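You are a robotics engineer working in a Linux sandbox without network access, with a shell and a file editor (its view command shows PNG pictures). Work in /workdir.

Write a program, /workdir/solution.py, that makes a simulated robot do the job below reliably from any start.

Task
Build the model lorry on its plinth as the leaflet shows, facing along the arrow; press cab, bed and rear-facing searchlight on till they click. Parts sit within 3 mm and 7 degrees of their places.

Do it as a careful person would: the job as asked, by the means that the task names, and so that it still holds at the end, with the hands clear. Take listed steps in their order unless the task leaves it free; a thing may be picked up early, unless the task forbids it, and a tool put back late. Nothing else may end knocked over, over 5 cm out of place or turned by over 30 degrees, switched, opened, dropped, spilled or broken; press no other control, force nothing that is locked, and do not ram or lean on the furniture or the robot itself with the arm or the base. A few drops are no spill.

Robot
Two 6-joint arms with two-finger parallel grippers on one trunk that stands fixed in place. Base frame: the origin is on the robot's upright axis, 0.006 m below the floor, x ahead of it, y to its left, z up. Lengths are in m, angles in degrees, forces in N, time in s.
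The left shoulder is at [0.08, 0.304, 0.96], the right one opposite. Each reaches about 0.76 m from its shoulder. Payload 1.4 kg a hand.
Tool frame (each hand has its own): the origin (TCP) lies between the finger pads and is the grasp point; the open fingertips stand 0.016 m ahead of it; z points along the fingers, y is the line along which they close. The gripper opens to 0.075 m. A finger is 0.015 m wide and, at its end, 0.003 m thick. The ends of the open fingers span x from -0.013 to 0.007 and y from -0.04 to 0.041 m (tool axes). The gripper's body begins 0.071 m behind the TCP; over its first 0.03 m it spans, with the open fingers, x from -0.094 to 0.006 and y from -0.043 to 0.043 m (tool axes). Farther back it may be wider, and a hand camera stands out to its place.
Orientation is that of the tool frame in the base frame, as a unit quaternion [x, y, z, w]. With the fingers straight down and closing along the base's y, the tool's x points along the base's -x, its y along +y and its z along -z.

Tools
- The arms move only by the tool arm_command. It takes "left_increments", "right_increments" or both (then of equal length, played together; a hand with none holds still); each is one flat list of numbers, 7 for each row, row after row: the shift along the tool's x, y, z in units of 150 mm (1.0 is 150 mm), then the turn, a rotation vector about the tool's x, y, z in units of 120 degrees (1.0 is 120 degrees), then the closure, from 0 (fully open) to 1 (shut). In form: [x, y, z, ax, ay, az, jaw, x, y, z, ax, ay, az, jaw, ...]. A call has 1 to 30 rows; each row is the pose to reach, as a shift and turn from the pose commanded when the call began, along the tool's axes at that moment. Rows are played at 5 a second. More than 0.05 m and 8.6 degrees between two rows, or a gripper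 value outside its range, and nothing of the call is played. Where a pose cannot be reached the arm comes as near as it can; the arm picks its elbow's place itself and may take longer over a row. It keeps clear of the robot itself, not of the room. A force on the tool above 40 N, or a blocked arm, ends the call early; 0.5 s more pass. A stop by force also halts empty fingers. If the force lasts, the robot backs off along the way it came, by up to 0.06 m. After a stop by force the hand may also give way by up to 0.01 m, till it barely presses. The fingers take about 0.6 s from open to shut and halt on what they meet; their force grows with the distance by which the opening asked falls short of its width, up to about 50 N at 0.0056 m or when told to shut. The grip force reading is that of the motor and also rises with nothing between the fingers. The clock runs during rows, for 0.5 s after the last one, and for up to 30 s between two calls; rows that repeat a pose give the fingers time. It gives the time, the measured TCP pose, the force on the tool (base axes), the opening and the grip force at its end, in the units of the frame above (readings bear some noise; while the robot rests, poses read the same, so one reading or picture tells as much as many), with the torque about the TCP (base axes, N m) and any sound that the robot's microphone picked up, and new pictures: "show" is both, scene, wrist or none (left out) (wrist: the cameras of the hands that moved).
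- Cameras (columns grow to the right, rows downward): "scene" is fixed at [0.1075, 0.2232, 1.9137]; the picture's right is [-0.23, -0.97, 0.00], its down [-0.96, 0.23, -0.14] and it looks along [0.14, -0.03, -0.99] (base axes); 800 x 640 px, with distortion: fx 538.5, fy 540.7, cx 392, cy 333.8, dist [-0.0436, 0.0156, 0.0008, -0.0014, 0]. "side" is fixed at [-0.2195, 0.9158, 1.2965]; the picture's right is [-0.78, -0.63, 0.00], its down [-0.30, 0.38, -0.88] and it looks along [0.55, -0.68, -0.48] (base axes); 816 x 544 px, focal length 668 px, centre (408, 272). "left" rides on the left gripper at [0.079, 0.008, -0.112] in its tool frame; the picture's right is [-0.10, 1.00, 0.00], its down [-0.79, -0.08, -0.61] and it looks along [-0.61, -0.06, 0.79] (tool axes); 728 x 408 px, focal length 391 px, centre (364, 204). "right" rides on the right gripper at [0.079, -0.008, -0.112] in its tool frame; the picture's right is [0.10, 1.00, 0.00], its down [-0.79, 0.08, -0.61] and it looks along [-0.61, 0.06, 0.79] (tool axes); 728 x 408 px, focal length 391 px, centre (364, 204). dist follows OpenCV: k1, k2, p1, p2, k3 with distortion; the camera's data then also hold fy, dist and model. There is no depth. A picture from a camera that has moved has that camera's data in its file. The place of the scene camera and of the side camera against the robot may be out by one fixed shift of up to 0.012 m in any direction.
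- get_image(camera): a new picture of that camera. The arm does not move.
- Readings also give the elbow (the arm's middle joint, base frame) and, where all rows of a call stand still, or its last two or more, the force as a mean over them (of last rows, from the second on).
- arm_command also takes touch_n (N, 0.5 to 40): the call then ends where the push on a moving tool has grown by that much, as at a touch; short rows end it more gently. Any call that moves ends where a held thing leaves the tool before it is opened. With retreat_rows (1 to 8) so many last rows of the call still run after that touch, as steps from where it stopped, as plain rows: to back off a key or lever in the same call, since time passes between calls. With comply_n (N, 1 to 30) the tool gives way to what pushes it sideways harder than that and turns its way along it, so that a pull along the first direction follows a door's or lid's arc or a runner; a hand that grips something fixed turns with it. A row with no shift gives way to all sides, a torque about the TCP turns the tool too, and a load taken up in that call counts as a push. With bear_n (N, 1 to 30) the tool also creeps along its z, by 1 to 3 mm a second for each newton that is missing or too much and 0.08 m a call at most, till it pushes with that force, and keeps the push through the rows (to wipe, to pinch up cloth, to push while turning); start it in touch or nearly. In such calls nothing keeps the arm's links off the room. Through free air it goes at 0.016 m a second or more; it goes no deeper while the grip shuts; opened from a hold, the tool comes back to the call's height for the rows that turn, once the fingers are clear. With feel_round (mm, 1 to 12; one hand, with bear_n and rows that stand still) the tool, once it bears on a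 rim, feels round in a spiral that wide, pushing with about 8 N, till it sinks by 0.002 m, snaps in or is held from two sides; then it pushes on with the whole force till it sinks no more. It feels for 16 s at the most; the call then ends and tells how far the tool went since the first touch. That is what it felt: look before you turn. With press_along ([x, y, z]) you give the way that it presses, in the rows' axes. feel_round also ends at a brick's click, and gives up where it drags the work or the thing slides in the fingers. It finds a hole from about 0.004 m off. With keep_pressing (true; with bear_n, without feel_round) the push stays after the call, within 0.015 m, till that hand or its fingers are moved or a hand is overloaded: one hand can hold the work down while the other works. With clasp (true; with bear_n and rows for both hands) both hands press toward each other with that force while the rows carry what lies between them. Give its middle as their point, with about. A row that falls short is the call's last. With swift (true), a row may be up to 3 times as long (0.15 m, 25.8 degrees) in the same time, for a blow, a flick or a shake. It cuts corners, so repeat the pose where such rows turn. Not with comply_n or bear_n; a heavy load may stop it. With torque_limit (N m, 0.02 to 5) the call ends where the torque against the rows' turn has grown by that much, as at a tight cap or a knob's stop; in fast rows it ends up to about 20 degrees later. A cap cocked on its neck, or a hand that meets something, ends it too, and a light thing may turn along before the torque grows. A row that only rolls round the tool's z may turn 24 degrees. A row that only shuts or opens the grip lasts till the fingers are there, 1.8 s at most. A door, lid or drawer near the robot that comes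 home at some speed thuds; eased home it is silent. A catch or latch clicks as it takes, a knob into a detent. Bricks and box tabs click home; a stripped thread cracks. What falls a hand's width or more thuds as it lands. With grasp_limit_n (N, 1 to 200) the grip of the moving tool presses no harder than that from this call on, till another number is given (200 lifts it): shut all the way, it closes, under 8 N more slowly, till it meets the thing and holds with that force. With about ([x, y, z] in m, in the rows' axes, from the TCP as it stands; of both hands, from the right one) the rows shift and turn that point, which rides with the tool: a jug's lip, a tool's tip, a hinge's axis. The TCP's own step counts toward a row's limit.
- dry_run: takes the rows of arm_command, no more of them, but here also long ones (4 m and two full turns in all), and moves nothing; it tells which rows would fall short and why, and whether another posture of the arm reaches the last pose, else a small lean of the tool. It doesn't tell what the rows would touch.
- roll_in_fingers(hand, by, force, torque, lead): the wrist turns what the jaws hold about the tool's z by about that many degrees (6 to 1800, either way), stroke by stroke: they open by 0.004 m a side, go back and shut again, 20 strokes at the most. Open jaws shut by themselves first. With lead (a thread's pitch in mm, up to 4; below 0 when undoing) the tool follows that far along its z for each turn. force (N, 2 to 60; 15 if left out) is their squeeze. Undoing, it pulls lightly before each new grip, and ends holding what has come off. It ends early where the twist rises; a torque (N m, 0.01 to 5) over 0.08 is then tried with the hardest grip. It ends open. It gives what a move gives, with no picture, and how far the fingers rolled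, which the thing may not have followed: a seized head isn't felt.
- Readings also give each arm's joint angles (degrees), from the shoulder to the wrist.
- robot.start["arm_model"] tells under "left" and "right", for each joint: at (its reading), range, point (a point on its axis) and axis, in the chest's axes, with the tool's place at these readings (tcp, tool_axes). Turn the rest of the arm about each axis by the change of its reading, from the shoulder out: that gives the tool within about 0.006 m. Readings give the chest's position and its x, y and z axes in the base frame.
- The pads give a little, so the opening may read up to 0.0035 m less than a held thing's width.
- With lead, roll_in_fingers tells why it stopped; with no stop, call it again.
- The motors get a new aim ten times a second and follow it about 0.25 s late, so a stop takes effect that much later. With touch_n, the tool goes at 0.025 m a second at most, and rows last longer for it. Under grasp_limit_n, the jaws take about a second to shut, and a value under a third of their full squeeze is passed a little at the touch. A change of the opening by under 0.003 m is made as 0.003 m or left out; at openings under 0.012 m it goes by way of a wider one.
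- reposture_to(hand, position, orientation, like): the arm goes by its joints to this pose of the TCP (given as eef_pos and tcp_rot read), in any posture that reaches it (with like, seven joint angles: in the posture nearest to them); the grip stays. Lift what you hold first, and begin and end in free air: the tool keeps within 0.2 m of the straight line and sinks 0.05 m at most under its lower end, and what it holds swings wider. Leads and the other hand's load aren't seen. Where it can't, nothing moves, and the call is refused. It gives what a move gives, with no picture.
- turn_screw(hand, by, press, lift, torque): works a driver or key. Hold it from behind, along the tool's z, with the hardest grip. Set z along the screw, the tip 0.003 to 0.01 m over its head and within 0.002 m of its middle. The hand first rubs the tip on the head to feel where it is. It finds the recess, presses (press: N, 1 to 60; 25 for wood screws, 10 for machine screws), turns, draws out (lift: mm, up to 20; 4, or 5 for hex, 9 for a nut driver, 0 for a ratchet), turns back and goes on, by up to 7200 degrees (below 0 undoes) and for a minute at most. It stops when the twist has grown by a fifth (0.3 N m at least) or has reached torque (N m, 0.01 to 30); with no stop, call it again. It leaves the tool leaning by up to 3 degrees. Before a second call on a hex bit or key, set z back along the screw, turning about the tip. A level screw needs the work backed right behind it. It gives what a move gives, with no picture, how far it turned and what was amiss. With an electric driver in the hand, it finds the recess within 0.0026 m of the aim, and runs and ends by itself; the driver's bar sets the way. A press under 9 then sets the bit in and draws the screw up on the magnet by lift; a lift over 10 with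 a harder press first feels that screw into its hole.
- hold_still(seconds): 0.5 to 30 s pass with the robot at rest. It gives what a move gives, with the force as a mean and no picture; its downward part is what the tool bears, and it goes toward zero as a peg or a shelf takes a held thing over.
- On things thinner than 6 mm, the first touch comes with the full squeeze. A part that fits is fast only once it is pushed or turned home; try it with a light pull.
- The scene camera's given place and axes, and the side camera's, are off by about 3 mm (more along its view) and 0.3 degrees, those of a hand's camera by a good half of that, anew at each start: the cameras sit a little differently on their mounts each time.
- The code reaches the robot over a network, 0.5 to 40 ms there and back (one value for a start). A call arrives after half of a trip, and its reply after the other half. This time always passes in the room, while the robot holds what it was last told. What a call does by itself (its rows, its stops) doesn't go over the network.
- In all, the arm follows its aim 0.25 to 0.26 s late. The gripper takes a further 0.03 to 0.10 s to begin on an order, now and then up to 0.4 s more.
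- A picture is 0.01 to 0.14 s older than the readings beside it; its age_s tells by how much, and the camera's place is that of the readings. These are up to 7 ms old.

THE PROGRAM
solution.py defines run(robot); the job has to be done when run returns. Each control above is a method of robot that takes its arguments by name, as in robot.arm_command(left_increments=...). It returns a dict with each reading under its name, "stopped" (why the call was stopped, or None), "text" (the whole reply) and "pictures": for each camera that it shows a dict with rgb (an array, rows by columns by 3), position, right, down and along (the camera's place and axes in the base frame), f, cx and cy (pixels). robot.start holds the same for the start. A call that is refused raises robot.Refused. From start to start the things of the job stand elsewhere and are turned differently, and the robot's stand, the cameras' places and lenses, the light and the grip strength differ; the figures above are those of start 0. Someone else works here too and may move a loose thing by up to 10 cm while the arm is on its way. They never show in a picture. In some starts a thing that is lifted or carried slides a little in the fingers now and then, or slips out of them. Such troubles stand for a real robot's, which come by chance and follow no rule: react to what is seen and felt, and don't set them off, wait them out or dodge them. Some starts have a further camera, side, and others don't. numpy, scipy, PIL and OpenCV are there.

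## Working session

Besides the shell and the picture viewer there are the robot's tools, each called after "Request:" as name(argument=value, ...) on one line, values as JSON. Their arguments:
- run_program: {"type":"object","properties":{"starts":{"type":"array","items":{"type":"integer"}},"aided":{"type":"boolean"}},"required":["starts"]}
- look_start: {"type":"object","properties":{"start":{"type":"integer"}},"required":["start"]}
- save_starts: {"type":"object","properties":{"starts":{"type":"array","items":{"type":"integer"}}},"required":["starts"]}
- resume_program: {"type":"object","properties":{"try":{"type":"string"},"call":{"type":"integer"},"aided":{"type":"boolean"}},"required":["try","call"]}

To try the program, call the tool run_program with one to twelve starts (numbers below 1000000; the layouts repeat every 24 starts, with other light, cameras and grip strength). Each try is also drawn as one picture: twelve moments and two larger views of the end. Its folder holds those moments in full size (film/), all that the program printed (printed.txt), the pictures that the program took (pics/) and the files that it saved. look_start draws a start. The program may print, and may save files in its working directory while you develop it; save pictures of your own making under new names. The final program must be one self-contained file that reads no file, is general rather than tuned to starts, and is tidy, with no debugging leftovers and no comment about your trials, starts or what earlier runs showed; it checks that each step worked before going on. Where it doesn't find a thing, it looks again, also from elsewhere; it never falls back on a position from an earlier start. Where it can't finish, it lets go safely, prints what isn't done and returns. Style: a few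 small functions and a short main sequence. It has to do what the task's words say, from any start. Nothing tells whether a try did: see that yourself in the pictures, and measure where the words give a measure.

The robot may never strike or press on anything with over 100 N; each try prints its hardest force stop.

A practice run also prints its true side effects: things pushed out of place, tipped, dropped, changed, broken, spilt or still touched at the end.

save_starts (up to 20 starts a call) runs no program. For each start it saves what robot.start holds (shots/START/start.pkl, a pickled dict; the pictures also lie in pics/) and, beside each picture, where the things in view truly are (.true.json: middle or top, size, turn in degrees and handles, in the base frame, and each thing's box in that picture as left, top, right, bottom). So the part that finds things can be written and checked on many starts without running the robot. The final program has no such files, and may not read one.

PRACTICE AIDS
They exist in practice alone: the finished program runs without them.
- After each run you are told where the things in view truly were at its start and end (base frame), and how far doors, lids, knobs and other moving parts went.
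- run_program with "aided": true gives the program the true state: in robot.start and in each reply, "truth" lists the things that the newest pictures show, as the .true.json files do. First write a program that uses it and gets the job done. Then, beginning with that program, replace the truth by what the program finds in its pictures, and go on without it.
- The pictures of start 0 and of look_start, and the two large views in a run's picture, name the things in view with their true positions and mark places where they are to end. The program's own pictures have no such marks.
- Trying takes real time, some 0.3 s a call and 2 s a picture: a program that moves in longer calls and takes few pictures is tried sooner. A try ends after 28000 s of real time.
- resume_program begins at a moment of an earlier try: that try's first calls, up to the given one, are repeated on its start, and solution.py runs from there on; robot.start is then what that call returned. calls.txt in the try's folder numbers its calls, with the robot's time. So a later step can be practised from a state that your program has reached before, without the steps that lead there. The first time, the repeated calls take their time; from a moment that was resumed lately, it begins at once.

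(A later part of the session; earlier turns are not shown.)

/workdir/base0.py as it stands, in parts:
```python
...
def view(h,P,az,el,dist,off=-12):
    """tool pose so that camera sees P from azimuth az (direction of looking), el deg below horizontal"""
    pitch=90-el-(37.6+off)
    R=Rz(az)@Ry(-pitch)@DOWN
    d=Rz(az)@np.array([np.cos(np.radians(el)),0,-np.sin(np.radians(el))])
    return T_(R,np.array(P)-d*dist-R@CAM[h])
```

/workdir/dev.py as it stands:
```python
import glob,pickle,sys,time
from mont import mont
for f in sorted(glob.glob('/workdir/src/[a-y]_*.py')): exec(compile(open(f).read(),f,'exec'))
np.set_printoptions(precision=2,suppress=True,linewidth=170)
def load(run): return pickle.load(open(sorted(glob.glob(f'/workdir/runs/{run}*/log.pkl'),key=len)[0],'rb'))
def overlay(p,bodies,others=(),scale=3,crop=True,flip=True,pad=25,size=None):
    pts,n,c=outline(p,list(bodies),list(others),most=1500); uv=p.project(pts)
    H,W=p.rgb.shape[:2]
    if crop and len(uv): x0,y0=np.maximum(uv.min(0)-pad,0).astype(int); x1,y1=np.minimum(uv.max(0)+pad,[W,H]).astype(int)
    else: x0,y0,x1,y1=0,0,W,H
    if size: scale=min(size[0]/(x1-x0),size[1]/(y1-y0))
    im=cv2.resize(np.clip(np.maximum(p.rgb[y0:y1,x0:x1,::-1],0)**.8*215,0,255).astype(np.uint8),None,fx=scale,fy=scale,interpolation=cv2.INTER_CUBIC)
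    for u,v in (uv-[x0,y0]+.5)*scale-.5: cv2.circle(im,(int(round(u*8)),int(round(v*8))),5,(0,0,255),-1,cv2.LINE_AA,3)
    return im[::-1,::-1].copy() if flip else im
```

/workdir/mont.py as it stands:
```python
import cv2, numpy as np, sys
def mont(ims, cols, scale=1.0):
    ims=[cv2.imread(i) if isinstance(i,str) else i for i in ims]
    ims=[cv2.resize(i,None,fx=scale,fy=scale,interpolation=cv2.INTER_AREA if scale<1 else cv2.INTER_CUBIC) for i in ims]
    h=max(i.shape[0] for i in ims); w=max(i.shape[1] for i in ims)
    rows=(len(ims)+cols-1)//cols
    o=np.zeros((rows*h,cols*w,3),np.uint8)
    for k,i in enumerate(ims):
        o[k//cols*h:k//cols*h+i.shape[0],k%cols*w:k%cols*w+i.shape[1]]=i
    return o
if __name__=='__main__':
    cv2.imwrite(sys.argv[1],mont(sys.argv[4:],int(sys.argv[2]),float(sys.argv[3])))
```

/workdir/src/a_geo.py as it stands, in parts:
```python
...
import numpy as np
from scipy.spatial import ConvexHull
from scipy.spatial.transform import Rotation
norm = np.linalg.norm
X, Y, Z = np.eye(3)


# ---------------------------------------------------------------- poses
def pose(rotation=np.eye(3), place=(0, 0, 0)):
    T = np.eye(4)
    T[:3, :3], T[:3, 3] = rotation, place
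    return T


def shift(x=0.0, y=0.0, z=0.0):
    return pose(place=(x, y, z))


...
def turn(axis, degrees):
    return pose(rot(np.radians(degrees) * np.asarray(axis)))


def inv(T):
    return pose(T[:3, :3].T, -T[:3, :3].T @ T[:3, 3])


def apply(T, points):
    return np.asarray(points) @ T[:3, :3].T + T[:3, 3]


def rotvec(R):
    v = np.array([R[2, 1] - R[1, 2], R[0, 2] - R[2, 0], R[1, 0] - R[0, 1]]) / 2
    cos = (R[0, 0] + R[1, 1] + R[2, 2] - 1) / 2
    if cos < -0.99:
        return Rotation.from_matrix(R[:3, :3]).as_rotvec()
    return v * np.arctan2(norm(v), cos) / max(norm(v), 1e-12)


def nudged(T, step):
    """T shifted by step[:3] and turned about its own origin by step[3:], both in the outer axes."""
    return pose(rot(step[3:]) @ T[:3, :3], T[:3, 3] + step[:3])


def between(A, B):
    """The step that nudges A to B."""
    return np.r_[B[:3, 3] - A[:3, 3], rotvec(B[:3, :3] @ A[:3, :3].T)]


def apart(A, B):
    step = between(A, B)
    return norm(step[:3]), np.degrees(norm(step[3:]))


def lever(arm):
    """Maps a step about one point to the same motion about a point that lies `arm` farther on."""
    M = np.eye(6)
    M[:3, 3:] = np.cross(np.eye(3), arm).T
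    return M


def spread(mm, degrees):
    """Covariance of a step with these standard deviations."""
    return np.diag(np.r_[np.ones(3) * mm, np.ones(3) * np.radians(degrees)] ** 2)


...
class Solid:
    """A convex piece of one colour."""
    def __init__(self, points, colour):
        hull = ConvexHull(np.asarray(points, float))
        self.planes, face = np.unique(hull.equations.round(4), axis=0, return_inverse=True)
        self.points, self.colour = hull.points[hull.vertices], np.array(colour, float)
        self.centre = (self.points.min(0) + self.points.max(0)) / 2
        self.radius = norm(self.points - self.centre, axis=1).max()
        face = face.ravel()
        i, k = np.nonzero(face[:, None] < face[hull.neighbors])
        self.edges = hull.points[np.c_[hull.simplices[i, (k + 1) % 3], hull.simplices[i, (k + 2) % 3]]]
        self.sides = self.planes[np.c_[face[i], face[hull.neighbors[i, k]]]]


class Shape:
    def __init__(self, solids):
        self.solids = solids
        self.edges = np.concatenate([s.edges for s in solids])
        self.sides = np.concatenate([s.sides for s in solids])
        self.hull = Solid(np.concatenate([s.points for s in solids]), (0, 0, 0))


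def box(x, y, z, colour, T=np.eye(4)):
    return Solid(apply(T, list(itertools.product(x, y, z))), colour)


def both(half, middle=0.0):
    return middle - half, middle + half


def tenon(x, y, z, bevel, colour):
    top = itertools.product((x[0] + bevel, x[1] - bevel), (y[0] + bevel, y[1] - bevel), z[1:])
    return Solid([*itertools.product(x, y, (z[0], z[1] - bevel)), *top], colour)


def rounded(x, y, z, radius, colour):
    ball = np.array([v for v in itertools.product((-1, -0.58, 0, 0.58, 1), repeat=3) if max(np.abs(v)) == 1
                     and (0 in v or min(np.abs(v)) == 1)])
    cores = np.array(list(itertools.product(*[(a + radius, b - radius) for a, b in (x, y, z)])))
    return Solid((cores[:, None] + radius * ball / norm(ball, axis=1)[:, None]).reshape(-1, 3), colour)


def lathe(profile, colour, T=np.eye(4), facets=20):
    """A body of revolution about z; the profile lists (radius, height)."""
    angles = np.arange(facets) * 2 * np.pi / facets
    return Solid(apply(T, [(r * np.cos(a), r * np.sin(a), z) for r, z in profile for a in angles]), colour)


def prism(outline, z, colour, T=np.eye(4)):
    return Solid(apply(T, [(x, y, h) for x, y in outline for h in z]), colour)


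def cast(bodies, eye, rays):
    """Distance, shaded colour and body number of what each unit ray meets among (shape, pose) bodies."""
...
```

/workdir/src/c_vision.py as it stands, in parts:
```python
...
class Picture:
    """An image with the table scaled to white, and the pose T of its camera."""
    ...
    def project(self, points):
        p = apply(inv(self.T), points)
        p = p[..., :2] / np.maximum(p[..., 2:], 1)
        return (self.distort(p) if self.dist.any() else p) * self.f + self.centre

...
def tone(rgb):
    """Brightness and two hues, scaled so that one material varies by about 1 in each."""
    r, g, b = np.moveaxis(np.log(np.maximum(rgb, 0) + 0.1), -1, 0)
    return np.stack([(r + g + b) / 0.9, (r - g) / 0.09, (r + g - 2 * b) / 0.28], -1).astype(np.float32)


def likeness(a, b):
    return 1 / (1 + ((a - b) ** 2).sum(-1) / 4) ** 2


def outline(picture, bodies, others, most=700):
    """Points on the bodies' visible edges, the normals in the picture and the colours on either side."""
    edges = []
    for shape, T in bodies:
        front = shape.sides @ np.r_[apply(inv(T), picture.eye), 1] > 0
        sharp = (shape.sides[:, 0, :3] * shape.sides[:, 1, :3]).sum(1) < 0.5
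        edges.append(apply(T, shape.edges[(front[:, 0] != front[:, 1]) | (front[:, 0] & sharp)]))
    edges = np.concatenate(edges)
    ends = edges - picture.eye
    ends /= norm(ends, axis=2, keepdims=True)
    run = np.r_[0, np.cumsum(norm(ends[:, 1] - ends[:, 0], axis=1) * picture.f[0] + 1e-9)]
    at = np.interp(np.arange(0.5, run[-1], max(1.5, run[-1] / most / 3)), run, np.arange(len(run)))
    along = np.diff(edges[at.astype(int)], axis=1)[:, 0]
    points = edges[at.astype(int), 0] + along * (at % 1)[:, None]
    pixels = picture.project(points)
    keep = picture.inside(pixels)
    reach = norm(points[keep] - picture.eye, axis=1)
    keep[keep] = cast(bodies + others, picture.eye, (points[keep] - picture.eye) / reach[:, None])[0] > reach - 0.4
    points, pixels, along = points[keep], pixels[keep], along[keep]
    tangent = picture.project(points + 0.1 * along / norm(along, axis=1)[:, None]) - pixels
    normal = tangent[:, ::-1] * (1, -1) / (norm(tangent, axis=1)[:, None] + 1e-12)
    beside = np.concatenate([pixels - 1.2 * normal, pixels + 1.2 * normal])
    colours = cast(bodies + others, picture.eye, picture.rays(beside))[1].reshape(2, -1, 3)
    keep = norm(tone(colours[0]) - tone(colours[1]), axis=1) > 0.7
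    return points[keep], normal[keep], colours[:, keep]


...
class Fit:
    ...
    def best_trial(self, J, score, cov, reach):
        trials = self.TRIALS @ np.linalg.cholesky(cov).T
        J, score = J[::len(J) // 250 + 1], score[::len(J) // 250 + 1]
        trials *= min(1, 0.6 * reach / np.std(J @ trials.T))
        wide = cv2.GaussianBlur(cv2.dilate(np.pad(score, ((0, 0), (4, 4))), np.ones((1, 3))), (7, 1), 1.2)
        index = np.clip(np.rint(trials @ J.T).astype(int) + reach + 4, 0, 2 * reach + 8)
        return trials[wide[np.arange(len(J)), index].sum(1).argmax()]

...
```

View /workdir/v/a.png

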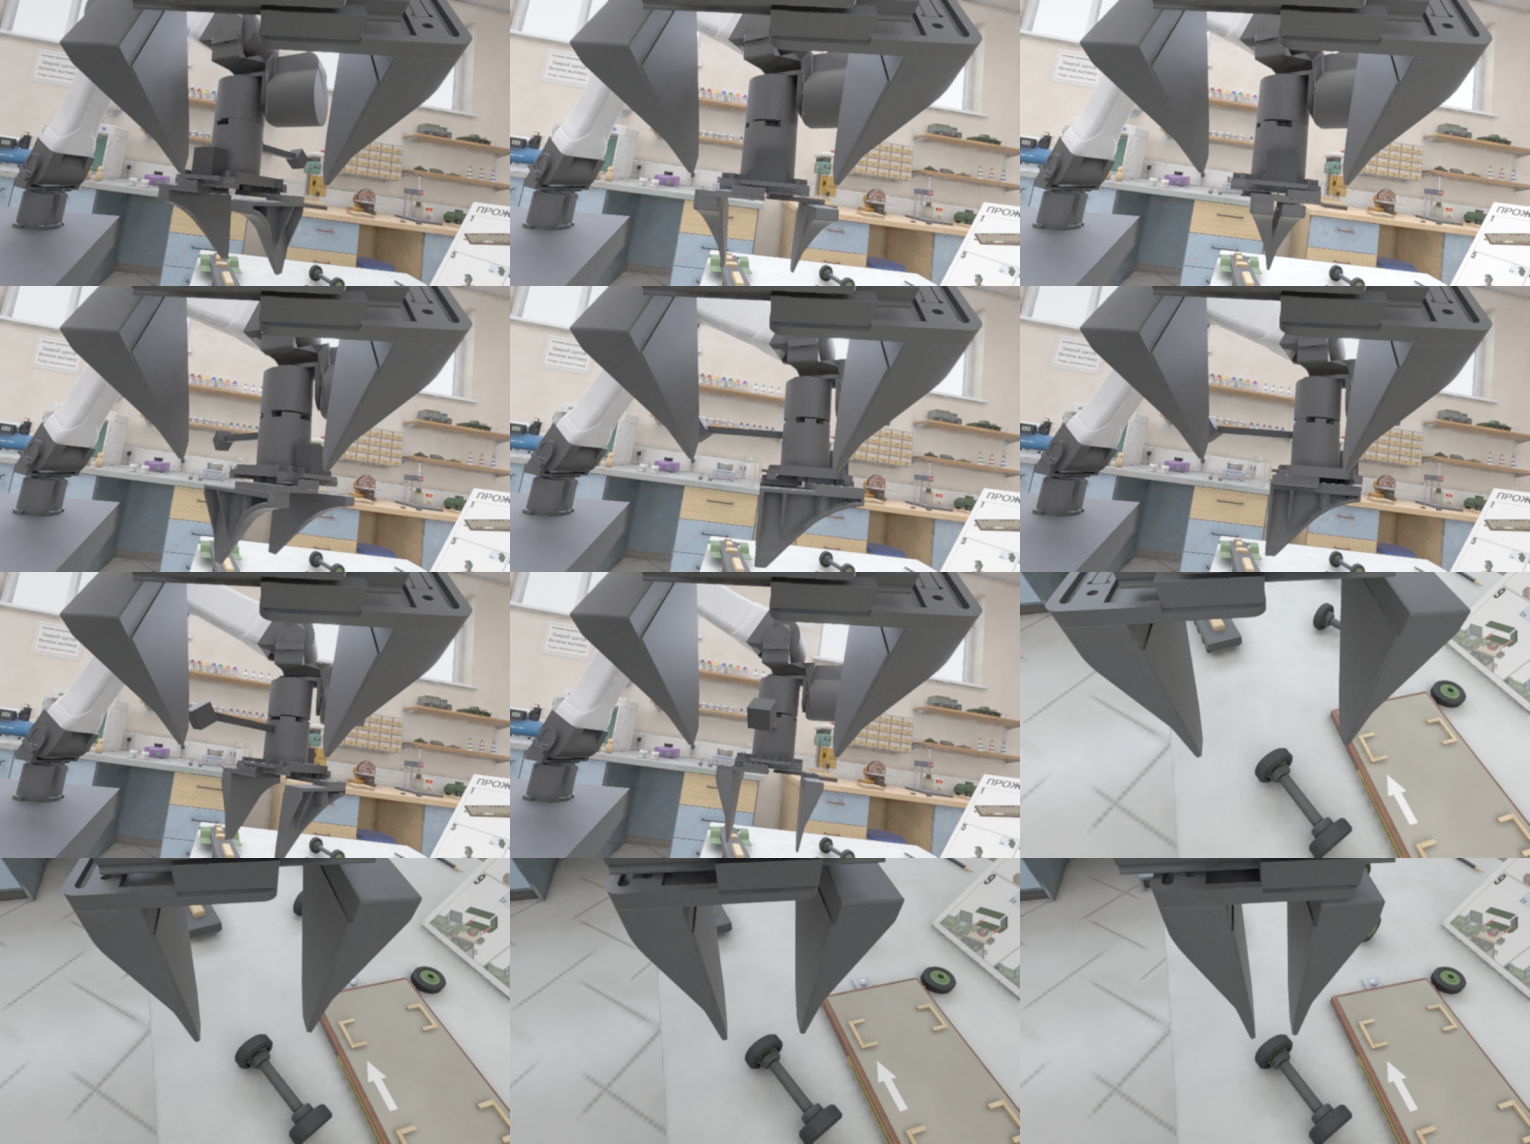

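```bash
cd /workdir
python3 - <<'E'
import re
s=open('src/a_geo.py').read()
s=s.replace("from scipy.spatial import ConvexHull","from scipy.linalg import block_diag\nfrom scipy.ndimage import distance_transform_edt\nfrom scipy.spatial import ConvexHull")
s=s.replace("X, Y, Z = np.eye(3)\n","X, Y, Z = np.eye(3)\nSAME = np.eye(4)\n")
s=s.replace("T=np.eye(4)","T=SAME")
s=s.replace('''        self.hull = Solid(np.concatenate([s.points for s in solids]), (0, 0, 0))
''','''        self.hull = Solid(np.concatenate([s.points for s in solids]), (0, 0, 0))

    def distance(self, points, within):
        """Distance of points to the boxes around the solids; beyond `within` it may be too small."""
        gaps = self.hull.box_distance(points)
        near = gaps < within
        if near.any():
            gaps[near] = np.min([solid.box_distance(points[near]) for solid in self.solids], 0)
        return gaps

    def skin(self, spacing):
        """Points that cover the surface."""
        points = []
        for solid in self.solids:
            for a, b, c in solid.points[ConvexHull(solid.points).simplices]:
                n = int(max(norm(b - a), norm(c - a), norm(c - b)) / spacing) + 1
                points += [a + ((b - a) * i + (c - a) * k) / n for i in range(n + 1) for k in range(n + 1 - i)]
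        points = np.array(points)
        points, kept = points[np.argsort(-norm(points - self.hull.centre, axis=1))], []
        while len(points):
            kept.append(points[0])
            points = points[norm(points - points[0], axis=1) > 0.8 * spacing]
        return np.array(kept)
''')
s=s.replace('''        self.centre = (self.points.min(0) + self.points.max(0)) / 2
''','''        self.half = np.ptp(self.points, axis=0) / 2
        self.centre = self.points.min(0) + self.half
''')
s=s.replace('''face[hull.neighbors[i, k]]]]
''','''face[hull.neighbors[i, k]]]]

    def box_distance(self, points):
        out = np.abs(points - self.centre) - self.half
        return norm(np.maximum(out, 0), axis=-1) + np.minimum(out.max(-1), 0)
''')
open('src/a_geo.py','w').write(s)
E
cat > src/b_parts.py <<'E'
# ---------------------------------------------------------------- the things

TABLE = np.array([0.92, 0.92, 0.92])
GREEN, WOOD, BLACK, IRON = (0.42, 0.56, 0.35), (1.08, 0.9, 0.68), (0.24, 0.24, 0.24), (0.33, 0.33, 0.32)
FELT, BROWN, OAK, GREY = (0.76, 0.72, 0.65), (0.6, 0.4, 0.33), (0.82, 0.6, 0.4), (0.68, 0.72, 0.72)
WHITE, CREAM, BRASS, GLASS = (1.2, 1.2, 1.2), (1.15, 1.13, 0.98), (0.9, 0.7, 0.35), (0.95, 1.08, 1.2)
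RED, BLUE, SHADE = (0.9, 0.3, 0.28), (0.25, 0.45, 1.0), (0.15, 0.25, 0.12)
AXLES = (78, -38, -86)
PLINTH_TOP = 12.5
HALF_TURN = (SAME, turn(Z, 180))


class Kind:
    """A shape, the sides it can lie on, the poses that look the same, and the ways to grip it."""

    def __init__(self, name, solids, ups=(Z,), twins=(SAME,), grips=()):
        self.name, self.shape, self.twins = name, Shape(solids), np.array(twins)
        self.rests = [self.resting(np.array(up) / norm(up)) for up in ups]
        self.grips = grips

    def resting(self, up):
        axis = np.cross(up, Z) if abs(up[2]) < 1 else X
        T = turn(axis / norm(axis), np.degrees(np.arccos(up[2])))
        x, y, _ = apply(T, self.shape.hull.centre)
        return shift(-x, -y, -apply(T, self.shape.hull.points)[:, 2].min()) @ T


class Grip:
    def __init__(self, tool, width, cost):
        self.tool, self.width, self.cost = tool, width, cost


def pinches(point, axis, width, depth, cost=0.0, leans=range(-180, 180, 10)):
    """Grips that close along the axis, with the fingertips `depth` beyond the point."""
    inward = X if axis[2] else -Z
    square = pose(np.c_[np.cross(axis, inward), axis, inward])
    return [Grip(shift(*point) @ turn(axis, lean) @ square @ side @ shift(1, 0, depth - 16), width, cost)
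            for lean in leans for side in HALF_TURN]


def plinth():
    solids = [rounded(both(139.7), both(67.7), (-PLINTH_TOP, -0.2), 3.9, BROWN), box(both(134), both(62), (-0.2, 0), FELT),
              box((-5, 24.8), both(4.1, 44), (0, 0.1), WHITE), prism([(24.8, 33.8), (24.8, 54.2), (45.2, 44)], (0, 0.1), WHITE)]
    for x, s in itertools.product(AXLES, (1, -1)):
        solids += [box(both(16.7, x), (s * 50.1, s * 53.9), (0, 3.1), WOOD)]
        solids += [box((x + k * 12.9, x + k * 16.7), (s * 35.1, s * 50.1), (0, 3.1), WOOD) for k in (1, -1)]
    return Kind("plinth", solids)


def axle():
    solids = [lathe([(6, -27), (6, 27)], IRON, turn(X, 90))]
    for T in (turn(X, 90), turn(X, -90)):
        solids += [lathe([(9.5, 27), (9.5, 35)], IRON, T), lathe([(14, 49), (14, 49.1)], GREEN, T),
                   lathe([(18.5, 35), (21, 37.6), (21, 46.4), (18.5, 49)], BLACK, T)]
    twins = [side @ turn(Y, a) for side in HALF_TURN for a in range(0, 360, 15)]
    return Kind("axle", solids, (Z, Y), twins, pinches((0, 0, 0), X, 12, 12, leans=range(-50, 51, 10))[::2])


def chassis():
    solids = [box((-111.6, 119), both(24.9), (-12.7, 0), IRON), box((119, 124.3), both(39.9), (-11.6, -5.1), IRON)]
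    solids += [tenon(both(long, x), both(wide), (0, 8.5), 1.5, WOOD)
               for x, long, wide in ((-58, 30.1, 8), (28.35, 8, 14), (76, 12, 7), (107.6, 2.5, 11))]
    wing = [(12.2, -7.7), (48.5, -7.7), (61.3, 4.2), (78.6, 9.3), (97, 5.1), (106.6, -5.9)]
    for s in (1, -1):
        solids += [Solid([(x, s * y, z - d) for x, z in ends for y in (25, 50.1) for d in (0, 1.5)], GREEN)
                   for ends in zip(wing, wing[1:])]
        solids += [box((x + k * 6.4, x + k * 13.6), (s * 14.7, s * 25.7), (-25, -12.7), BLACK) for x in AXLES for k in (1, -1)]
    return Kind("chassis", solids, (Z, -Z), grips=pinches((-2, 0, -6.3), Y, 50, 7))


def bonnet():
    solids = [rounded(both(23.5), both(19.95), (0, 35.7), 5.2, GREEN), box(both(22), both(0.8), (35.7, 36.1), IRON),
              box(both(12.2), both(7.2), (-0.1, 0), SHADE)]
    solids += [box(both(0.8, 5 * k), (s * 19.95, s * 20.15), (11.4, 25.6), BLACK) for k in range(-3, 4) for s in (1, -1)]
    grips = pinches((0, 0, 22), Y, 40, 8) + pinches((0, 0, 22), X, 47, 8) + pinches((0, 0, 17.9), Z, 36, 8, 1)
    return Kind("bonnet", solids, (Z, X, Y, -Z), HALF_TURN, grips)


def radiator():
    solids = [rounded(both(7.1), both(21.1), (0, 40), 3.2, GREEN), lathe([(2.6, 40), (2.6, 42.7)], BRASS, facets=12),
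              box((7.1, 7.4), both(15), (5.3, 33.8), (0.5, 0.5, 0.5))]
    for T in (shift(0, y, 25.8) @ turn(Y, 90) for y in both(26)):
        solids += [lathe([(5.1, 1.3), (5.1, 9.8)], BLACK, T, 12), lathe([(4.9, 9.8), (4.9, 10.3)], CREAM, T, 12)]
    grips = pinches((-1, 0, 35.5), Y, 42.2, 3.5) + pinches((5, 0, 25.8), Y, 62.2, 9, 1) + pinches((0, 0, 26), X, 14.8, 8)
    return Kind("radiator", solids, (Z, X, (-1, 0, 0.15), -Z), grips=grips)


def cab():
    solids = [rounded(both(23), both(29), (0, 62.2), 3.1, GREEN), rounded((-24.1, 27), both(29.5), (61.2, 66), 2.2, IRON),
              box(both(8.2), both(14.2), (-0.1, 0), SHADE)]
    for s in (1, -1):
        solids += [box((-10.2, 16.7), (s * 29, s * 29.2), (37.9, 57.3), GLASS), box((23, 23.2), (s * 2, s * 24), (40, 57), GLASS)]
        solids += [prism([(0, 10.5), (-2.9, 0), (2.9, 0)], both(0.2), RED, shift(3, s * 29, 20) @ turn(X, 90) @ turn(Z, a))
                   for a in range(0, 360, 72)]
    grips = pinches((0, 0, 36), Y, 59, 10) + pinches((1.5, 0, 56), X, 51.2, 8, 2) + pinches((0, 0, 33), Z, 66.2, 8, 3)
    return Kind("cab", solids, ((-1, 0, 0.07), Z, X, Y, -Y, -Z), grips=grips)


def bed():
    solids = [box(both(59.5), both(47.2), (7.5, 16.7), WOOD), box((53.85, 59.5), both(47.2), (16.7, 50), GREEN),
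              box(both(38), both(16), (0, 7.5), BLACK), box(both(11.9, 23.5), both(11.9), (16.7, 32.1), GREEN),
              tenon(both(5, 23.5), both(5), (32.1, 40.6), 1.2, WOOD), lathe([(4, 16.7), (4, 33), (2.8, 35)], WOOD, shift(-18.7), 12)]
    posts = [(x, y) for x in ((45.8, 53.85), (-51, -40.6)) for y in ((34.4, 37.05), (43.4, 47))]
    posts += [((-59.5, -48.5), (34.4, 47)), ((-59.5, -57.2), (26.4, 34.4)), ((-51, -48.5), (26.4, 34.4))]
    solids += [box(x, s * np.array(y), (16.7, 32.4), BLACK) for x, y in posts for s in (1, -1)]
    grips = pinches((23.5, 0, 27), Y, 24, 7) + pinches((23.5, 0, 27), X, 24, 7) + pinches((0, 0, 4), Y, 32, 2, 2)
    return Kind("bed", solids, (Z, (0.16, 0, -1)), grips=grips)


def spare():
    solids = [lathe([(19.4, -7), (21, -4), (21, 4), (19.4, 7)], BLACK), lathe([(12, -7.1), (12, 7.1)], GREEN),
              lathe([(4.7, -7.2), (4.7, 7.2)], (0.1, 0.12, 0.1), facets=12)]
    twins = [turn(Z, a) @ turn(X, b) for a in range(0, 360, 15) for b in (0, 180)]
    return Kind("spare wheel", solids, (Z, X), twins, pinches((0, 0, 0), Y, 42, 3, leans=range(-60, 61, 10))[::2])


def board(name, length):
    grips = pinches((0, 0, 6), Y, 5, 6, leans=range(-60, 61, 10))[::2] + pinches((0, 0, 0), Z, 28, 1, 1)
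    return Kind(name, [box(both(length / 2), both(2.5), both(14), GREEN)], (Y,), [*HALF_TURN, turn(X, 180), turn(Y, 180)], grips)


def searchlight():
    drum = shift(0.5, 0, 38) @ turn(Y, -51)
    solids = [rounded(both(12), both(12), (0, 12.2), 1.7, GREY), box(both(4.6), both(21), (12.4, 16), GREY),
              lathe([(15, -16), (17, -13), (17, 14.6)], GREY, drum), lathe([(17, 14.6), (17, 14.7)], BRASS, drum),
              lathe([(15, 14.6), (15, 14.9)], CREAM, drum), box(both(5.2), both(5.2), (-0.1, 0), IRON)]
    solids += [box(both(4.6), (s * 17.8, s * 21), (16, 43), GREY) for s in (1, -1)]
    grips = pinches((0, 0, 29), Y, 42, 10) + pinches((0, 0, 6), X, 24, 4, 2)
    return Kind("searchlight", solids, ((-1, 0, 0.13), Z, (1, 0, 0.4), (0, 1, 0.2), (0, -1, 0.2)), grips=grips)


def block():
    ribs = [box(both(30), (y + s * 3.45, y + s * 10.8), (8, 17.3), OAK) for y in (-36, 0, 36) for s in (1, -1)]
    return Kind("slotted block", [box(both(30), both(50), (0, 8), OAK)] + ribs)


def leaflet():
    """The sheet with its drawings as blots; x runs up the page."""
    blots = [(232, 151, 13, 38, 0.45), (224, 51, 12, 38, 0.75), (232, -49, 18, 36, 0.5), (200, -155, 13, 40, 0.65),
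             (118, 140, 18, 32, 0.62), (122, 50, 20, 36, 0.58), (122, -48, 20, 36, 0.62), (112, -140, 13, 34, 0.7),
             (36, 156, 24, 36, 0.6), (24, 54, 14, 42, 0.65), (50, -50, 20, 36, 0.4), (50, -151, 20, 41, 0.4), (279, 2, 7, 192, 0.7)]
    solids = [box(both(h, x), both(w, y), (0, 0.2), (grey, grey, 0.88 * grey)) for x, y, h, w, grey in blots]
    return Kind("leaflet", [box((0, 300), both(210), (-3, 0), WHITE)] + solids, ((0.885, 0, 0.466),))


def bottle():
    return Kind("paint bottle", [lathe([(24, 0), (24, 75)], (0.7, 0.8, 1.1)), lathe([(24, 75), (24, 98), (12, 115)], BLUE),
                                 lathe([(12, 115), (11, 142)], WHITE)])


E
python3 - <<'E'
s=open('/workdir/src/c_vision.py').read()
s=s.replace('''def outline(picture''','''class Search:
    """Matches the colours of a thing against a picture in which the other bodies are known."""

    def __init__(self, picture, members, others):
        self.picture, self.members = picture, members
        self.height, self.width = picture.rgb.shape[:2]
        grid = np.stack(np.meshgrid(np.arange(1.5, self.width, 4), np.arange(1.5, self.height, 4)), -1)
        depth, colour, _ = cast(others, picture.eye, picture.rays(grid).reshape(-1, 3))
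        known = np.c_[tone(colour), np.minimum(depth, 1e4)].reshape(*grid.shape[:2], 4).astype(np.float32)
        known = cv2.resize(known, (self.width, self.height), interpolation=cv2.INTER_NEAREST)
        tones = tone(cv2.blur(picture.rgb, (3, 3)))
        self.layers = np.dstack([tones, likeness(tones, known[..., :3]), known[..., 3]])
        self.layers[[0, -1]] = self.layers[:, [0, -1]] = 0

    def at(self, points):
        """At each point: the tone seen, how well the known bodies explain it, and whether it is in view."""
        pixels = np.clip(self.picture.project(points) + 0.5, 0, (self.width - 1, self.height - 1)).astype(int)
        seen = self.layers[pixels[..., 1], pixels[..., 0]]
        return seen[..., :3], seen[..., 3], seen[..., 4] ** 2 > ((points - self.picture.eye) ** 2).sum(-1)

    def pattern(self, T, count):
        """Points on the thing and on a rim around it, its tones there, and weights that are negative on the rim."""
        bodies, eye = [(shape, T @ local) for shape, local in self.members], self.picture.eye
        corners = np.concatenate([apply(B, shape.hull.points) for shape, B in bodies]) - eye
        ahead = corners.mean(0) / norm(corners.mean(0))
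        flat = corners / (corners @ ahead)[:, None] - ahead
        axes = np.linalg.svd(flat - flat.mean(0), full_matrices=False)[2][:2]
        low, high = (flat @ axes.T).min(0), (flat @ axes.T).max(0)
        step = np.sqrt(np.prod(high - low) / count)
        rim = max(1.5, 0.14 * np.sqrt(count))
        grid = np.stack(np.meshgrid(*[np.arange(a - rim * step, b + rim * step, step) for a, b in zip(low, high)]), -1)
        grid += np.random.default_rng(0).uniform(-0.35, 0.35, grid.shape) * step
        rays = (ahead + grid @ axes).reshape(-1, 3)
        rays /= norm(rays, axis=1)[:, None]
        depth, colour, which = cast(bodies, eye, rays)
        away, nearest = distance_transform_edt(which.reshape(grid.shape[:2]) < 0, return_indices=True)
        keep = away.ravel() <= rim
        nearest, on = np.ravel_multi_index(tuple(nearest), away.shape).ravel()[keep], which[keep] >= 0
        tones = tone(colour[nearest])
        contrast = 1.05 - likeness(tones, tone(TABLE))
        return eye + rays[keep] * depth[nearest, None], tones, np.where(on, 0.6 / contrast[on].sum(), -0.4 / contrast[~on].sum())

    def scores(self, pattern, T, steps):
        points, tones, weights = pattern
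        motion = np.concatenate([np.tile(np.eye(3)[:, None], (1, len(points), 1)), np.cross(np.eye(3)[:, None], points - T[:3, 3])])
        seen, explained, visible = self.at(points + np.tensordot(steps, motion, 1))
        return ((likeness(seen, tones) - explained) * visible) @ weights

    def climb(self, T, cov, tries=500):
        """The best pose within the uncertainty, and its score."""
        pattern, random = self.pattern(T, 260), np.random.default_rng(0)
        root = np.linalg.cholesky(cov + 1e-10 * np.eye(6)).T
        best = np.zeros((1, 6))
        for width in (1.2, 0.5, 0.25, 0.1):
            trials = np.r_[best, best[random.integers(len(best), size=tries)] + width * random.normal(size=(tries, 6))]
            scores = self.scores(pattern, T, trials @ root)
            order = np.argsort(0.002 * (trials ** 2).sum(1) - scores)
            best = trials[order[:8]]
        return nudged(T, best[0] @ root), scores[order[0]]

    def sweep(self, rest, spots, count):
        """The likeliest poses of a thing that lies as `rest` on one of the spots, turned any way."""
        tile = 0.35 * norm(spots.mean(0) - self.picture.eye)
        tiles = np.unique(((spots - spots.mean(0)) / tile).round(), axis=0, return_inverse=True)[1].ravel()
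        found = []
        for some, yaw in itertools.product((spots[tiles == k] for k in range(tiles.max() + 1)), range(0, 360, 20)):
            T = shift(*some.mean(0)) @ turn(Z, yaw) @ rest
            scores = self.scores(self.pattern(T, 70), T, np.c_[some - some.mean(0), 0 * some])
            found += [(scores[k], yaw, some[k]) for k in np.argsort(-scores)[:12]]
        kept, size = [], self.members[0][0].hull.radius
        for _, yaw, spot in sorted(found, key=lambda f: -f[0]):
            same_place = [abs((yaw - a + 180) % 360 - 180) for a, s in kept if norm(spot - s) < size]
            if len(kept) < count and len(same_place) < 4 and min(same_place, default=180) > 50:
                kept.append((yaw, spot))
        return [shift(*spot) @ turn(Z, yaw) @ rest for yaw, spot in kept]


def outline(picture''',1)
s=s.replace("np.linalg.cholesky(cov).T\n        J, score","np.linalg.cholesky(cov).T\n        J, score")
open('/workdir/src/c_vision.py','w').write(s)
E
cat > src/d_frames.py <<'E'
# ---------------------------------------------------------------- what is known, and how well

class Belief:
    """One Kalman filter over the poses of all things, the cameras' mounts and the arms' errors."""

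    def __init__(self):
        self.cov, self.frames = np.zeros((0, 0)), []

    def add(self, cov):
        self.cov = block_diag(self.cov, cov)
        return slice(len(self.cov) - len(cov), len(self.cov))

    def fade(self, slot, kept, cov):
        self.cov[slot] *= kept
        self.cov[:, slot] *= kept
        self.cov[slot, slot] += cov

    def relative(self, frame, other):
        """How the errors move a frame as seen from another, and the covariance of that step."""
        H = frame.motion(frame.T[:3, 3]) - other.motion(frame.T[:3, 3])
        return H, H @ self.cov @ H.T

    def absorb(self, H, info, pull, noise):
        gain = self.cov @ H.T @ np.linalg.inv(np.eye(len(H)) + info @ (H @ self.cov @ H.T + noise))
        self.cov -= gain @ info @ H @ self.cov
        self.cov = (self.cov + self.cov.T) / 2
        for frame in self.frames:
            frame.correct(gain @ pull)


class Frame:
    """An uncertain pose that rides on a parent frame."""

    def __init__(self, belief, parent, local, cov):
        self.belief, self.parent, self.local, self.slot = belief, parent, local, belief.add(cov)
        belief.frames.append(self)

    @property
    def carrier(self):
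        return self.parent.T if self.parent else SAME

    @property
    def T(self):
        return self.carrier @ self.local

    def motion(self, pivot):
        H = self.parent.motion(pivot) if self.parent else np.zeros((6, len(self.belief.cov)))
        H[:, self.slot] += lever(pivot - self.T[:3, 3]) @ np.kron(np.eye(2), self.carrier[:3, :3])
        return H

    def correct(self, errors):
        self.local = nudged(self.local, errors[self.slot])

    def loosen(self, cov):
        self.belief.fade(self.slot, 1, cov)

    def attach(self, parent, T, cov):
        self.parent, self.local = parent, inv(parent.T) @ T
        self.belief.fade(self.slot, 0, cov)


class Thing(Frame):
    """A thing of some kind; it has no parent while its place is unknown."""

    def __init__(self, belief, kind):
        super().__init__(belief, None, SAME, np.zeros((6, 6)))
        self.kind, self.shape, self.name = kind, kind.shape, kind.name

    @property
    def centre(self):
        return apply(self.T, self.shape.hull.centre)


E
cat > src/e_arm.py <<'E'
# ---------------------------------------------------------------- the arms

LIMITS = np.radians([[-148, -88, 14, -88, -88, -118], [148, 118, 175, 88, 88, 118]])
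AXES = (2, 1, 1, 1, 0, 2)
LINKS = np.array([(0, 0, 0), (20, 0, 0), (0, 0, 264), (-60, 0, 245), (0, 0, 74), (0, 0, 0)], float)
TCP = np.array([44, 0, 166.4])
WIDEST = 75.0
FINGER_SECTIONS = [(16, (-7, 5), 3), (0, (-17, 6), 7), (-28, (-38, 7), 12), (-55, (-84, 8), 22), (-71, (-94, 8), 23)]
FINGERS = [Shape([Solid([(x, s * y, z) for z, xs, thick in ends for x in xs for y in (0, thick)], BLACK)
                  for ends in zip(FINGER_SECTIONS, FINGER_SECTIONS[1:])]) for s in (1, -1)]
HAND = Shape([box((-94, 8), both(48), (-86, -60), BLACK), lathe([(30, -200), (30, -86)], BLACK, shift(-44), 8),
              box((-20, 70), both(12), (-135, -112), BLACK), box((64, 110), both(23), (-146, -100), BLACK)])
LIMBS = {1: Shape([box(both(40), both(45), (-40, 304), WHITE)]),
         2: Shape([box((-98, -24), both(38), (-10, 280), WHITE), box((-98, 40), both(45), (-40, 70), BLACK)]),
         3: Shape([box((-32, 85), both(36), (-32, 106), BLACK)])}
STAND = Shape([box((-80, 158), both(445), (795, 862), BLACK), box((-85, 5), both(45), (862, 1500), BLACK)]
              + [box(both(42, 60), both(42, y), (862, 960), BLACK) for y in both(300)])


def link_poses(base, joints):
    """Poses of the six links and of the tool, for any array of joint angles."""
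    T, poses = shift(*base), []
    for k, axis in enumerate(AXES):
        step = np.tile(shift(*LINKS[k]), joints.shape[:-1] + (1, 1))
        a, b = (axis + 1) % 3, (axis + 2) % 3
        step[..., a, a] = step[..., b, b] = np.cos(joints[..., k])
        step[..., b, a], step[..., a, b] = np.sin(joints[..., k]), -np.sin(joints[..., k])
        T = T @ step
        poses.append(T)
    return poses + [T @ shift(*TCP)]


def joints_for(base, tools):
    """Joint angles with the elbow up for any array of tool poses; out of reach, the elbow is past its limit."""
    wrist = tools[..., :3, 3] - tools[..., :3, :3] @ TCP - base
    swing = np.arctan2(wrist[..., 1], wrist[..., 0])
    cos, sin = np.cos(swing)[..., None], np.sin(swing)[..., None]
    out, across = cos * tools[..., 0, :3] + sin * tools[..., 1, :3], cos * tools[..., 1, :3] - sin * tools[..., 0, :3]
    pitch = np.arctan2(-out[..., 2], -tools[..., 2, 2]) + np.pi
    r = norm(wrist[..., :2], axis=-1) - LINKS[1, 0] - LINKS[4, 2] * np.sin(pitch)
    z = wrist[..., 2] - LINKS[4, 2] * np.cos(pitch)
    upper, fore = LINKS[2, 2], norm(LINKS[3])
    bend = np.arccos(np.clip((r * r + z * z - upper ** 2 - fore ** 2) / (2 * upper * fore), -1, 1))
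    shoulder = np.arctan2(r, z) - np.arctan2(fore * np.sin(bend), upper + fore * np.cos(bend))
    elbow = bend - np.arctan2(LINKS[3, 0], LINKS[3, 2])
    return np.stack([swing, shoulder, elbow, pitch - shoulder - elbow, -np.arcsin(np.clip(across[..., 2], -1, 1)),
                     np.arctan2(across[..., 0], across[..., 1])], -1)


def leeway(joints):
    """Degrees by which each joint stays inside its range."""
    return np.degrees(np.minimum(joints - LIMITS[0], LIMITS[1] - joints))


class Trouble(Exception):
    """A step did not work."""


class Arm(Frame):
    """The frame is the tool's true pose: the read joints, their learnt errors, and a little slack."""
    SLACK = spread(0.7, 0.14)
    SUBSETS = np.array(list(itertools.product((0, 1), repeat=6)))[1:]

    def __init__(self, belief, robot, side):
        super().__init__(belief, None, SAME, self.SLACK)
        self.robot, self.side, self.outward = robot, side, 1 if side == "left" else -1
        self.base = np.array([60, 300 * self.outward, 960.0])
        self.error_slot = belief.add(np.diag(np.radians([2.2] * 6 + [0.35] * 6 + [0.01, 0.06, 0.06, 0.3, 0.3, 0.3, 0.08]) ** 2))
        self.errors = np.r_[np.zeros(18), np.radians(-0.1)]
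        self.friction, self.bias = np.radians([0.25, 1.4, 0.9, 0.65, 0.65, 0.6]), np.zeros(6)
        self.read, self.swung, self.jaw = None, 0.0, 0.0
        self.note(robot.start)
        self.aim = self.read
        mount = inv(link_poses(self.base, self.read)[-1]) @ Picture(robot.start["pictures"][side]).T
        self.camera = Frame(belief, self, mount, spread((1.6, 1.2, 2.2), 0.2))

    def error_terms(self, read):
        """How the errors of zero, of scale, of sag under weight and of play in the swing change the angles."""
        links = np.array(link_poses(self.base, read))
        places, axes = links[:, :3, 3], links[range(6), :3, AXES]
        middles, weights = (places[:-1] + places[1:]) / 2, (0, 14, 10, 4.5, 4, 7.5)
        torque = [np.cross(Z, weights[k:] @ (middles[k:] - places[k])) @ axes[k] / 1000 for k in range(6)]
        return np.c_[np.eye(6), np.diag(read - (0, 0.5, 1.4, 1, 0, 0)), np.diag(torque), self.swung * np.eye(6)[0]]

    def jacobian(self, joints, pivot):
        links = np.array(link_poses(self.base, joints)[:6])
        axes = links[range(6), :3, AXES]
        return np.c_[np.cross(axes, pivot - links[:, :3, 3]), axes].T

    def note(self, reply):
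        """Takes in the readings, with the joint angles refined by the finer reading of the tool."""
        get = lambda name: np.array(reply[f"{self.side}_{name}"])
        mirror = np.array([-self.outward, 1, 1, 1, -self.outward, -self.outward])
        read = np.radians(get("joint angles")[[0, 1, 3, 4, 5, 6]] - (0, 0, 0, 0, 90, 0)) * mirror
        tool = pose(Rotation.from_quat(get("tcp_rot")).as_matrix(), 1000 * get("eef_pos"))
        J = self.jacobian(read, tool[:3, 3])
        weighted = J.T @ np.linalg.inv(spread(0.13, 0.045))
        read += np.linalg.solve(weighted @ J + np.eye(6) / np.radians(0.035) ** 2, weighted @ between(link_poses(self.base, read)[-1], tool))
        moved = np.zeros(6) if self.read is None else np.degrees(read - self.read)
        kept = np.exp(-(norm(moved) + 0.3) / 50)
        self.local = nudged(SAME, kept * between(SAME, self.local))
        self.belief.fade(self.slot, kept, (1 - kept ** 2) * self.SLACK)
        self.swung = np.clip(self.swung + moved[0] / 0.1, -1, 1)
        self.read, self.gap, self.force = read, 1000 * float(get("finger_gap")), get("wrist_force")
        self.terms = self.error_terms(read)
        self.correct(np.zeros(len(self.belief.cov)))

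    def correct(self, errors):
        super().correct(errors)
        self.errors = self.errors + errors[self.error_slot]
        self.joints = self.read + self.terms @ self.errors
        self.links = link_poses(self.base, self.joints)

    @property
    def carrier(self):
        return self.links[-1]

    def motion(self, pivot):
        H = super().motion(pivot)
        H[:, self.error_slot] = self.jacobian(self.joints, pivot) @ self.terms
        return H

    def bodies(self):
        fingers = [(finger, self.T @ shift(0, s * self.gap / 2)) for finger, s in zip(FINGERS, (1, -1))]
        return fingers + [(HAND, self.T)] + [(shape, self.links[k]) for k, shape in LIMBS.items()]

    def play(self, aims):
        """Sends joint aims as rows of tool poses, with more rows where the steps are too long."""
        rows = [self.aim]
        for aim in np.clip(aims, LIMITS[0] + 0.005, LIMITS[1] - 0.005):
            mm, degrees = apart(*link_poses(self.base, np.array([rows[-1], aim]))[-1])
            rows += list(np.linspace(rows[-1], aim, int(max(mm / 42, degrees / 7.5, np.abs(aim - rows[-1]).max() / 0.14)) + 2)[1:])
        for first in range(0, len(rows) - 1, 30):
            tools = link_poses(self.base, np.array(rows[first:first + 31]))[-1]
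            steps = [np.r_[T[:3, 3] / 150, np.degrees(rotvec(T)) / 120, self.jaw] for T in inv(tools[0]) @ tools[1:]]
            reply = self.robot.arm_command(**{f"{self.side}_increments": np.ravel(steps).tolist()})
            self.note(reply)
            self.aim = self.read if reply["stopped"] else rows[first + len(steps)]
            if reply["stopped"]:
                raise Trouble(f"the {self.side} arm was stopped: {reply['stopped']}")
        return reply

    def follow(self, path):
        """Leads the joints along true angles, each one ahead by what its friction holds back."""
        reads = np.array([a - self.error_terms(a + self.read - self.joints) @ self.errors for a in path])
        ways = np.tanh(np.diff(np.r_[[self.read], reads], axis=0) / np.radians(0.08))
        self.play(reads + self.bias + ways * self.friction)

    def glide(self, goal, step=10):
        """Moves the tool along a straight line."""
        start, way = self.T, between(self.T, goal)
        count = int(max(norm(way[:3]), 150 * norm(way[3:])) / step) + 1
        path = joints_for(self.base, np.array([nudged(start, way * (k + 1) / count) for k in range(count)]) @ inv(self.local))
        if leeway(path).min() < -4:
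            raise Trouble(f"the {self.side} arm does not reach")
        self.follow(path)

    def open_to(self, gap):
        self.jaw = float(np.clip(1 - gap / WIDEST, 0, 1))
        self.play([self.aim])


E
cat > t1.py <<'E'
from dev import *
t=time.time(); K=[f() for f in (plinth,axle,chassis,bonnet,radiator,cab,bed,spare,searchlight,block,leaflet,bottle)]; print(time.time()-t)
class R: pass
ims=[]
for s in (1,9,20):
    r=R(); r.start=pickle.load(open(f'shots/{s}/start.pkl','rb')); b=Belief(); A=[Arm(b,r,h) for h in('left','right')]
    p=Picture(r.start['pictures']['scene']); ims.append(overlay(p,A[0].bodies()+A[1].bodies()+[(STAND,SAME)],crop=False,flip=False,scale=.7))
for s in (1,9,20):
    r=R(); r.start=pickle.load(open(f'shots/{s}/start.pkl','rb')); b=Belief(); A=[Arm(b,r,h) for h in('left','right')]; a=A[s%2]
    p=Picture(r.start['pictures'][a.side]); ims.append(overlay(p,a.bodies(),crop=False,scale=.77))
cv2.imwrite('v/a.png',mont(ims,3)[:770])
print([len(s.skin(k)) for s,k in((FINGERS[0],8),(HAND,20),(LIMBS[2],50))])
E
python3 t1.py
```

```text
0.0715484619140625
[273, 195, 54]
```

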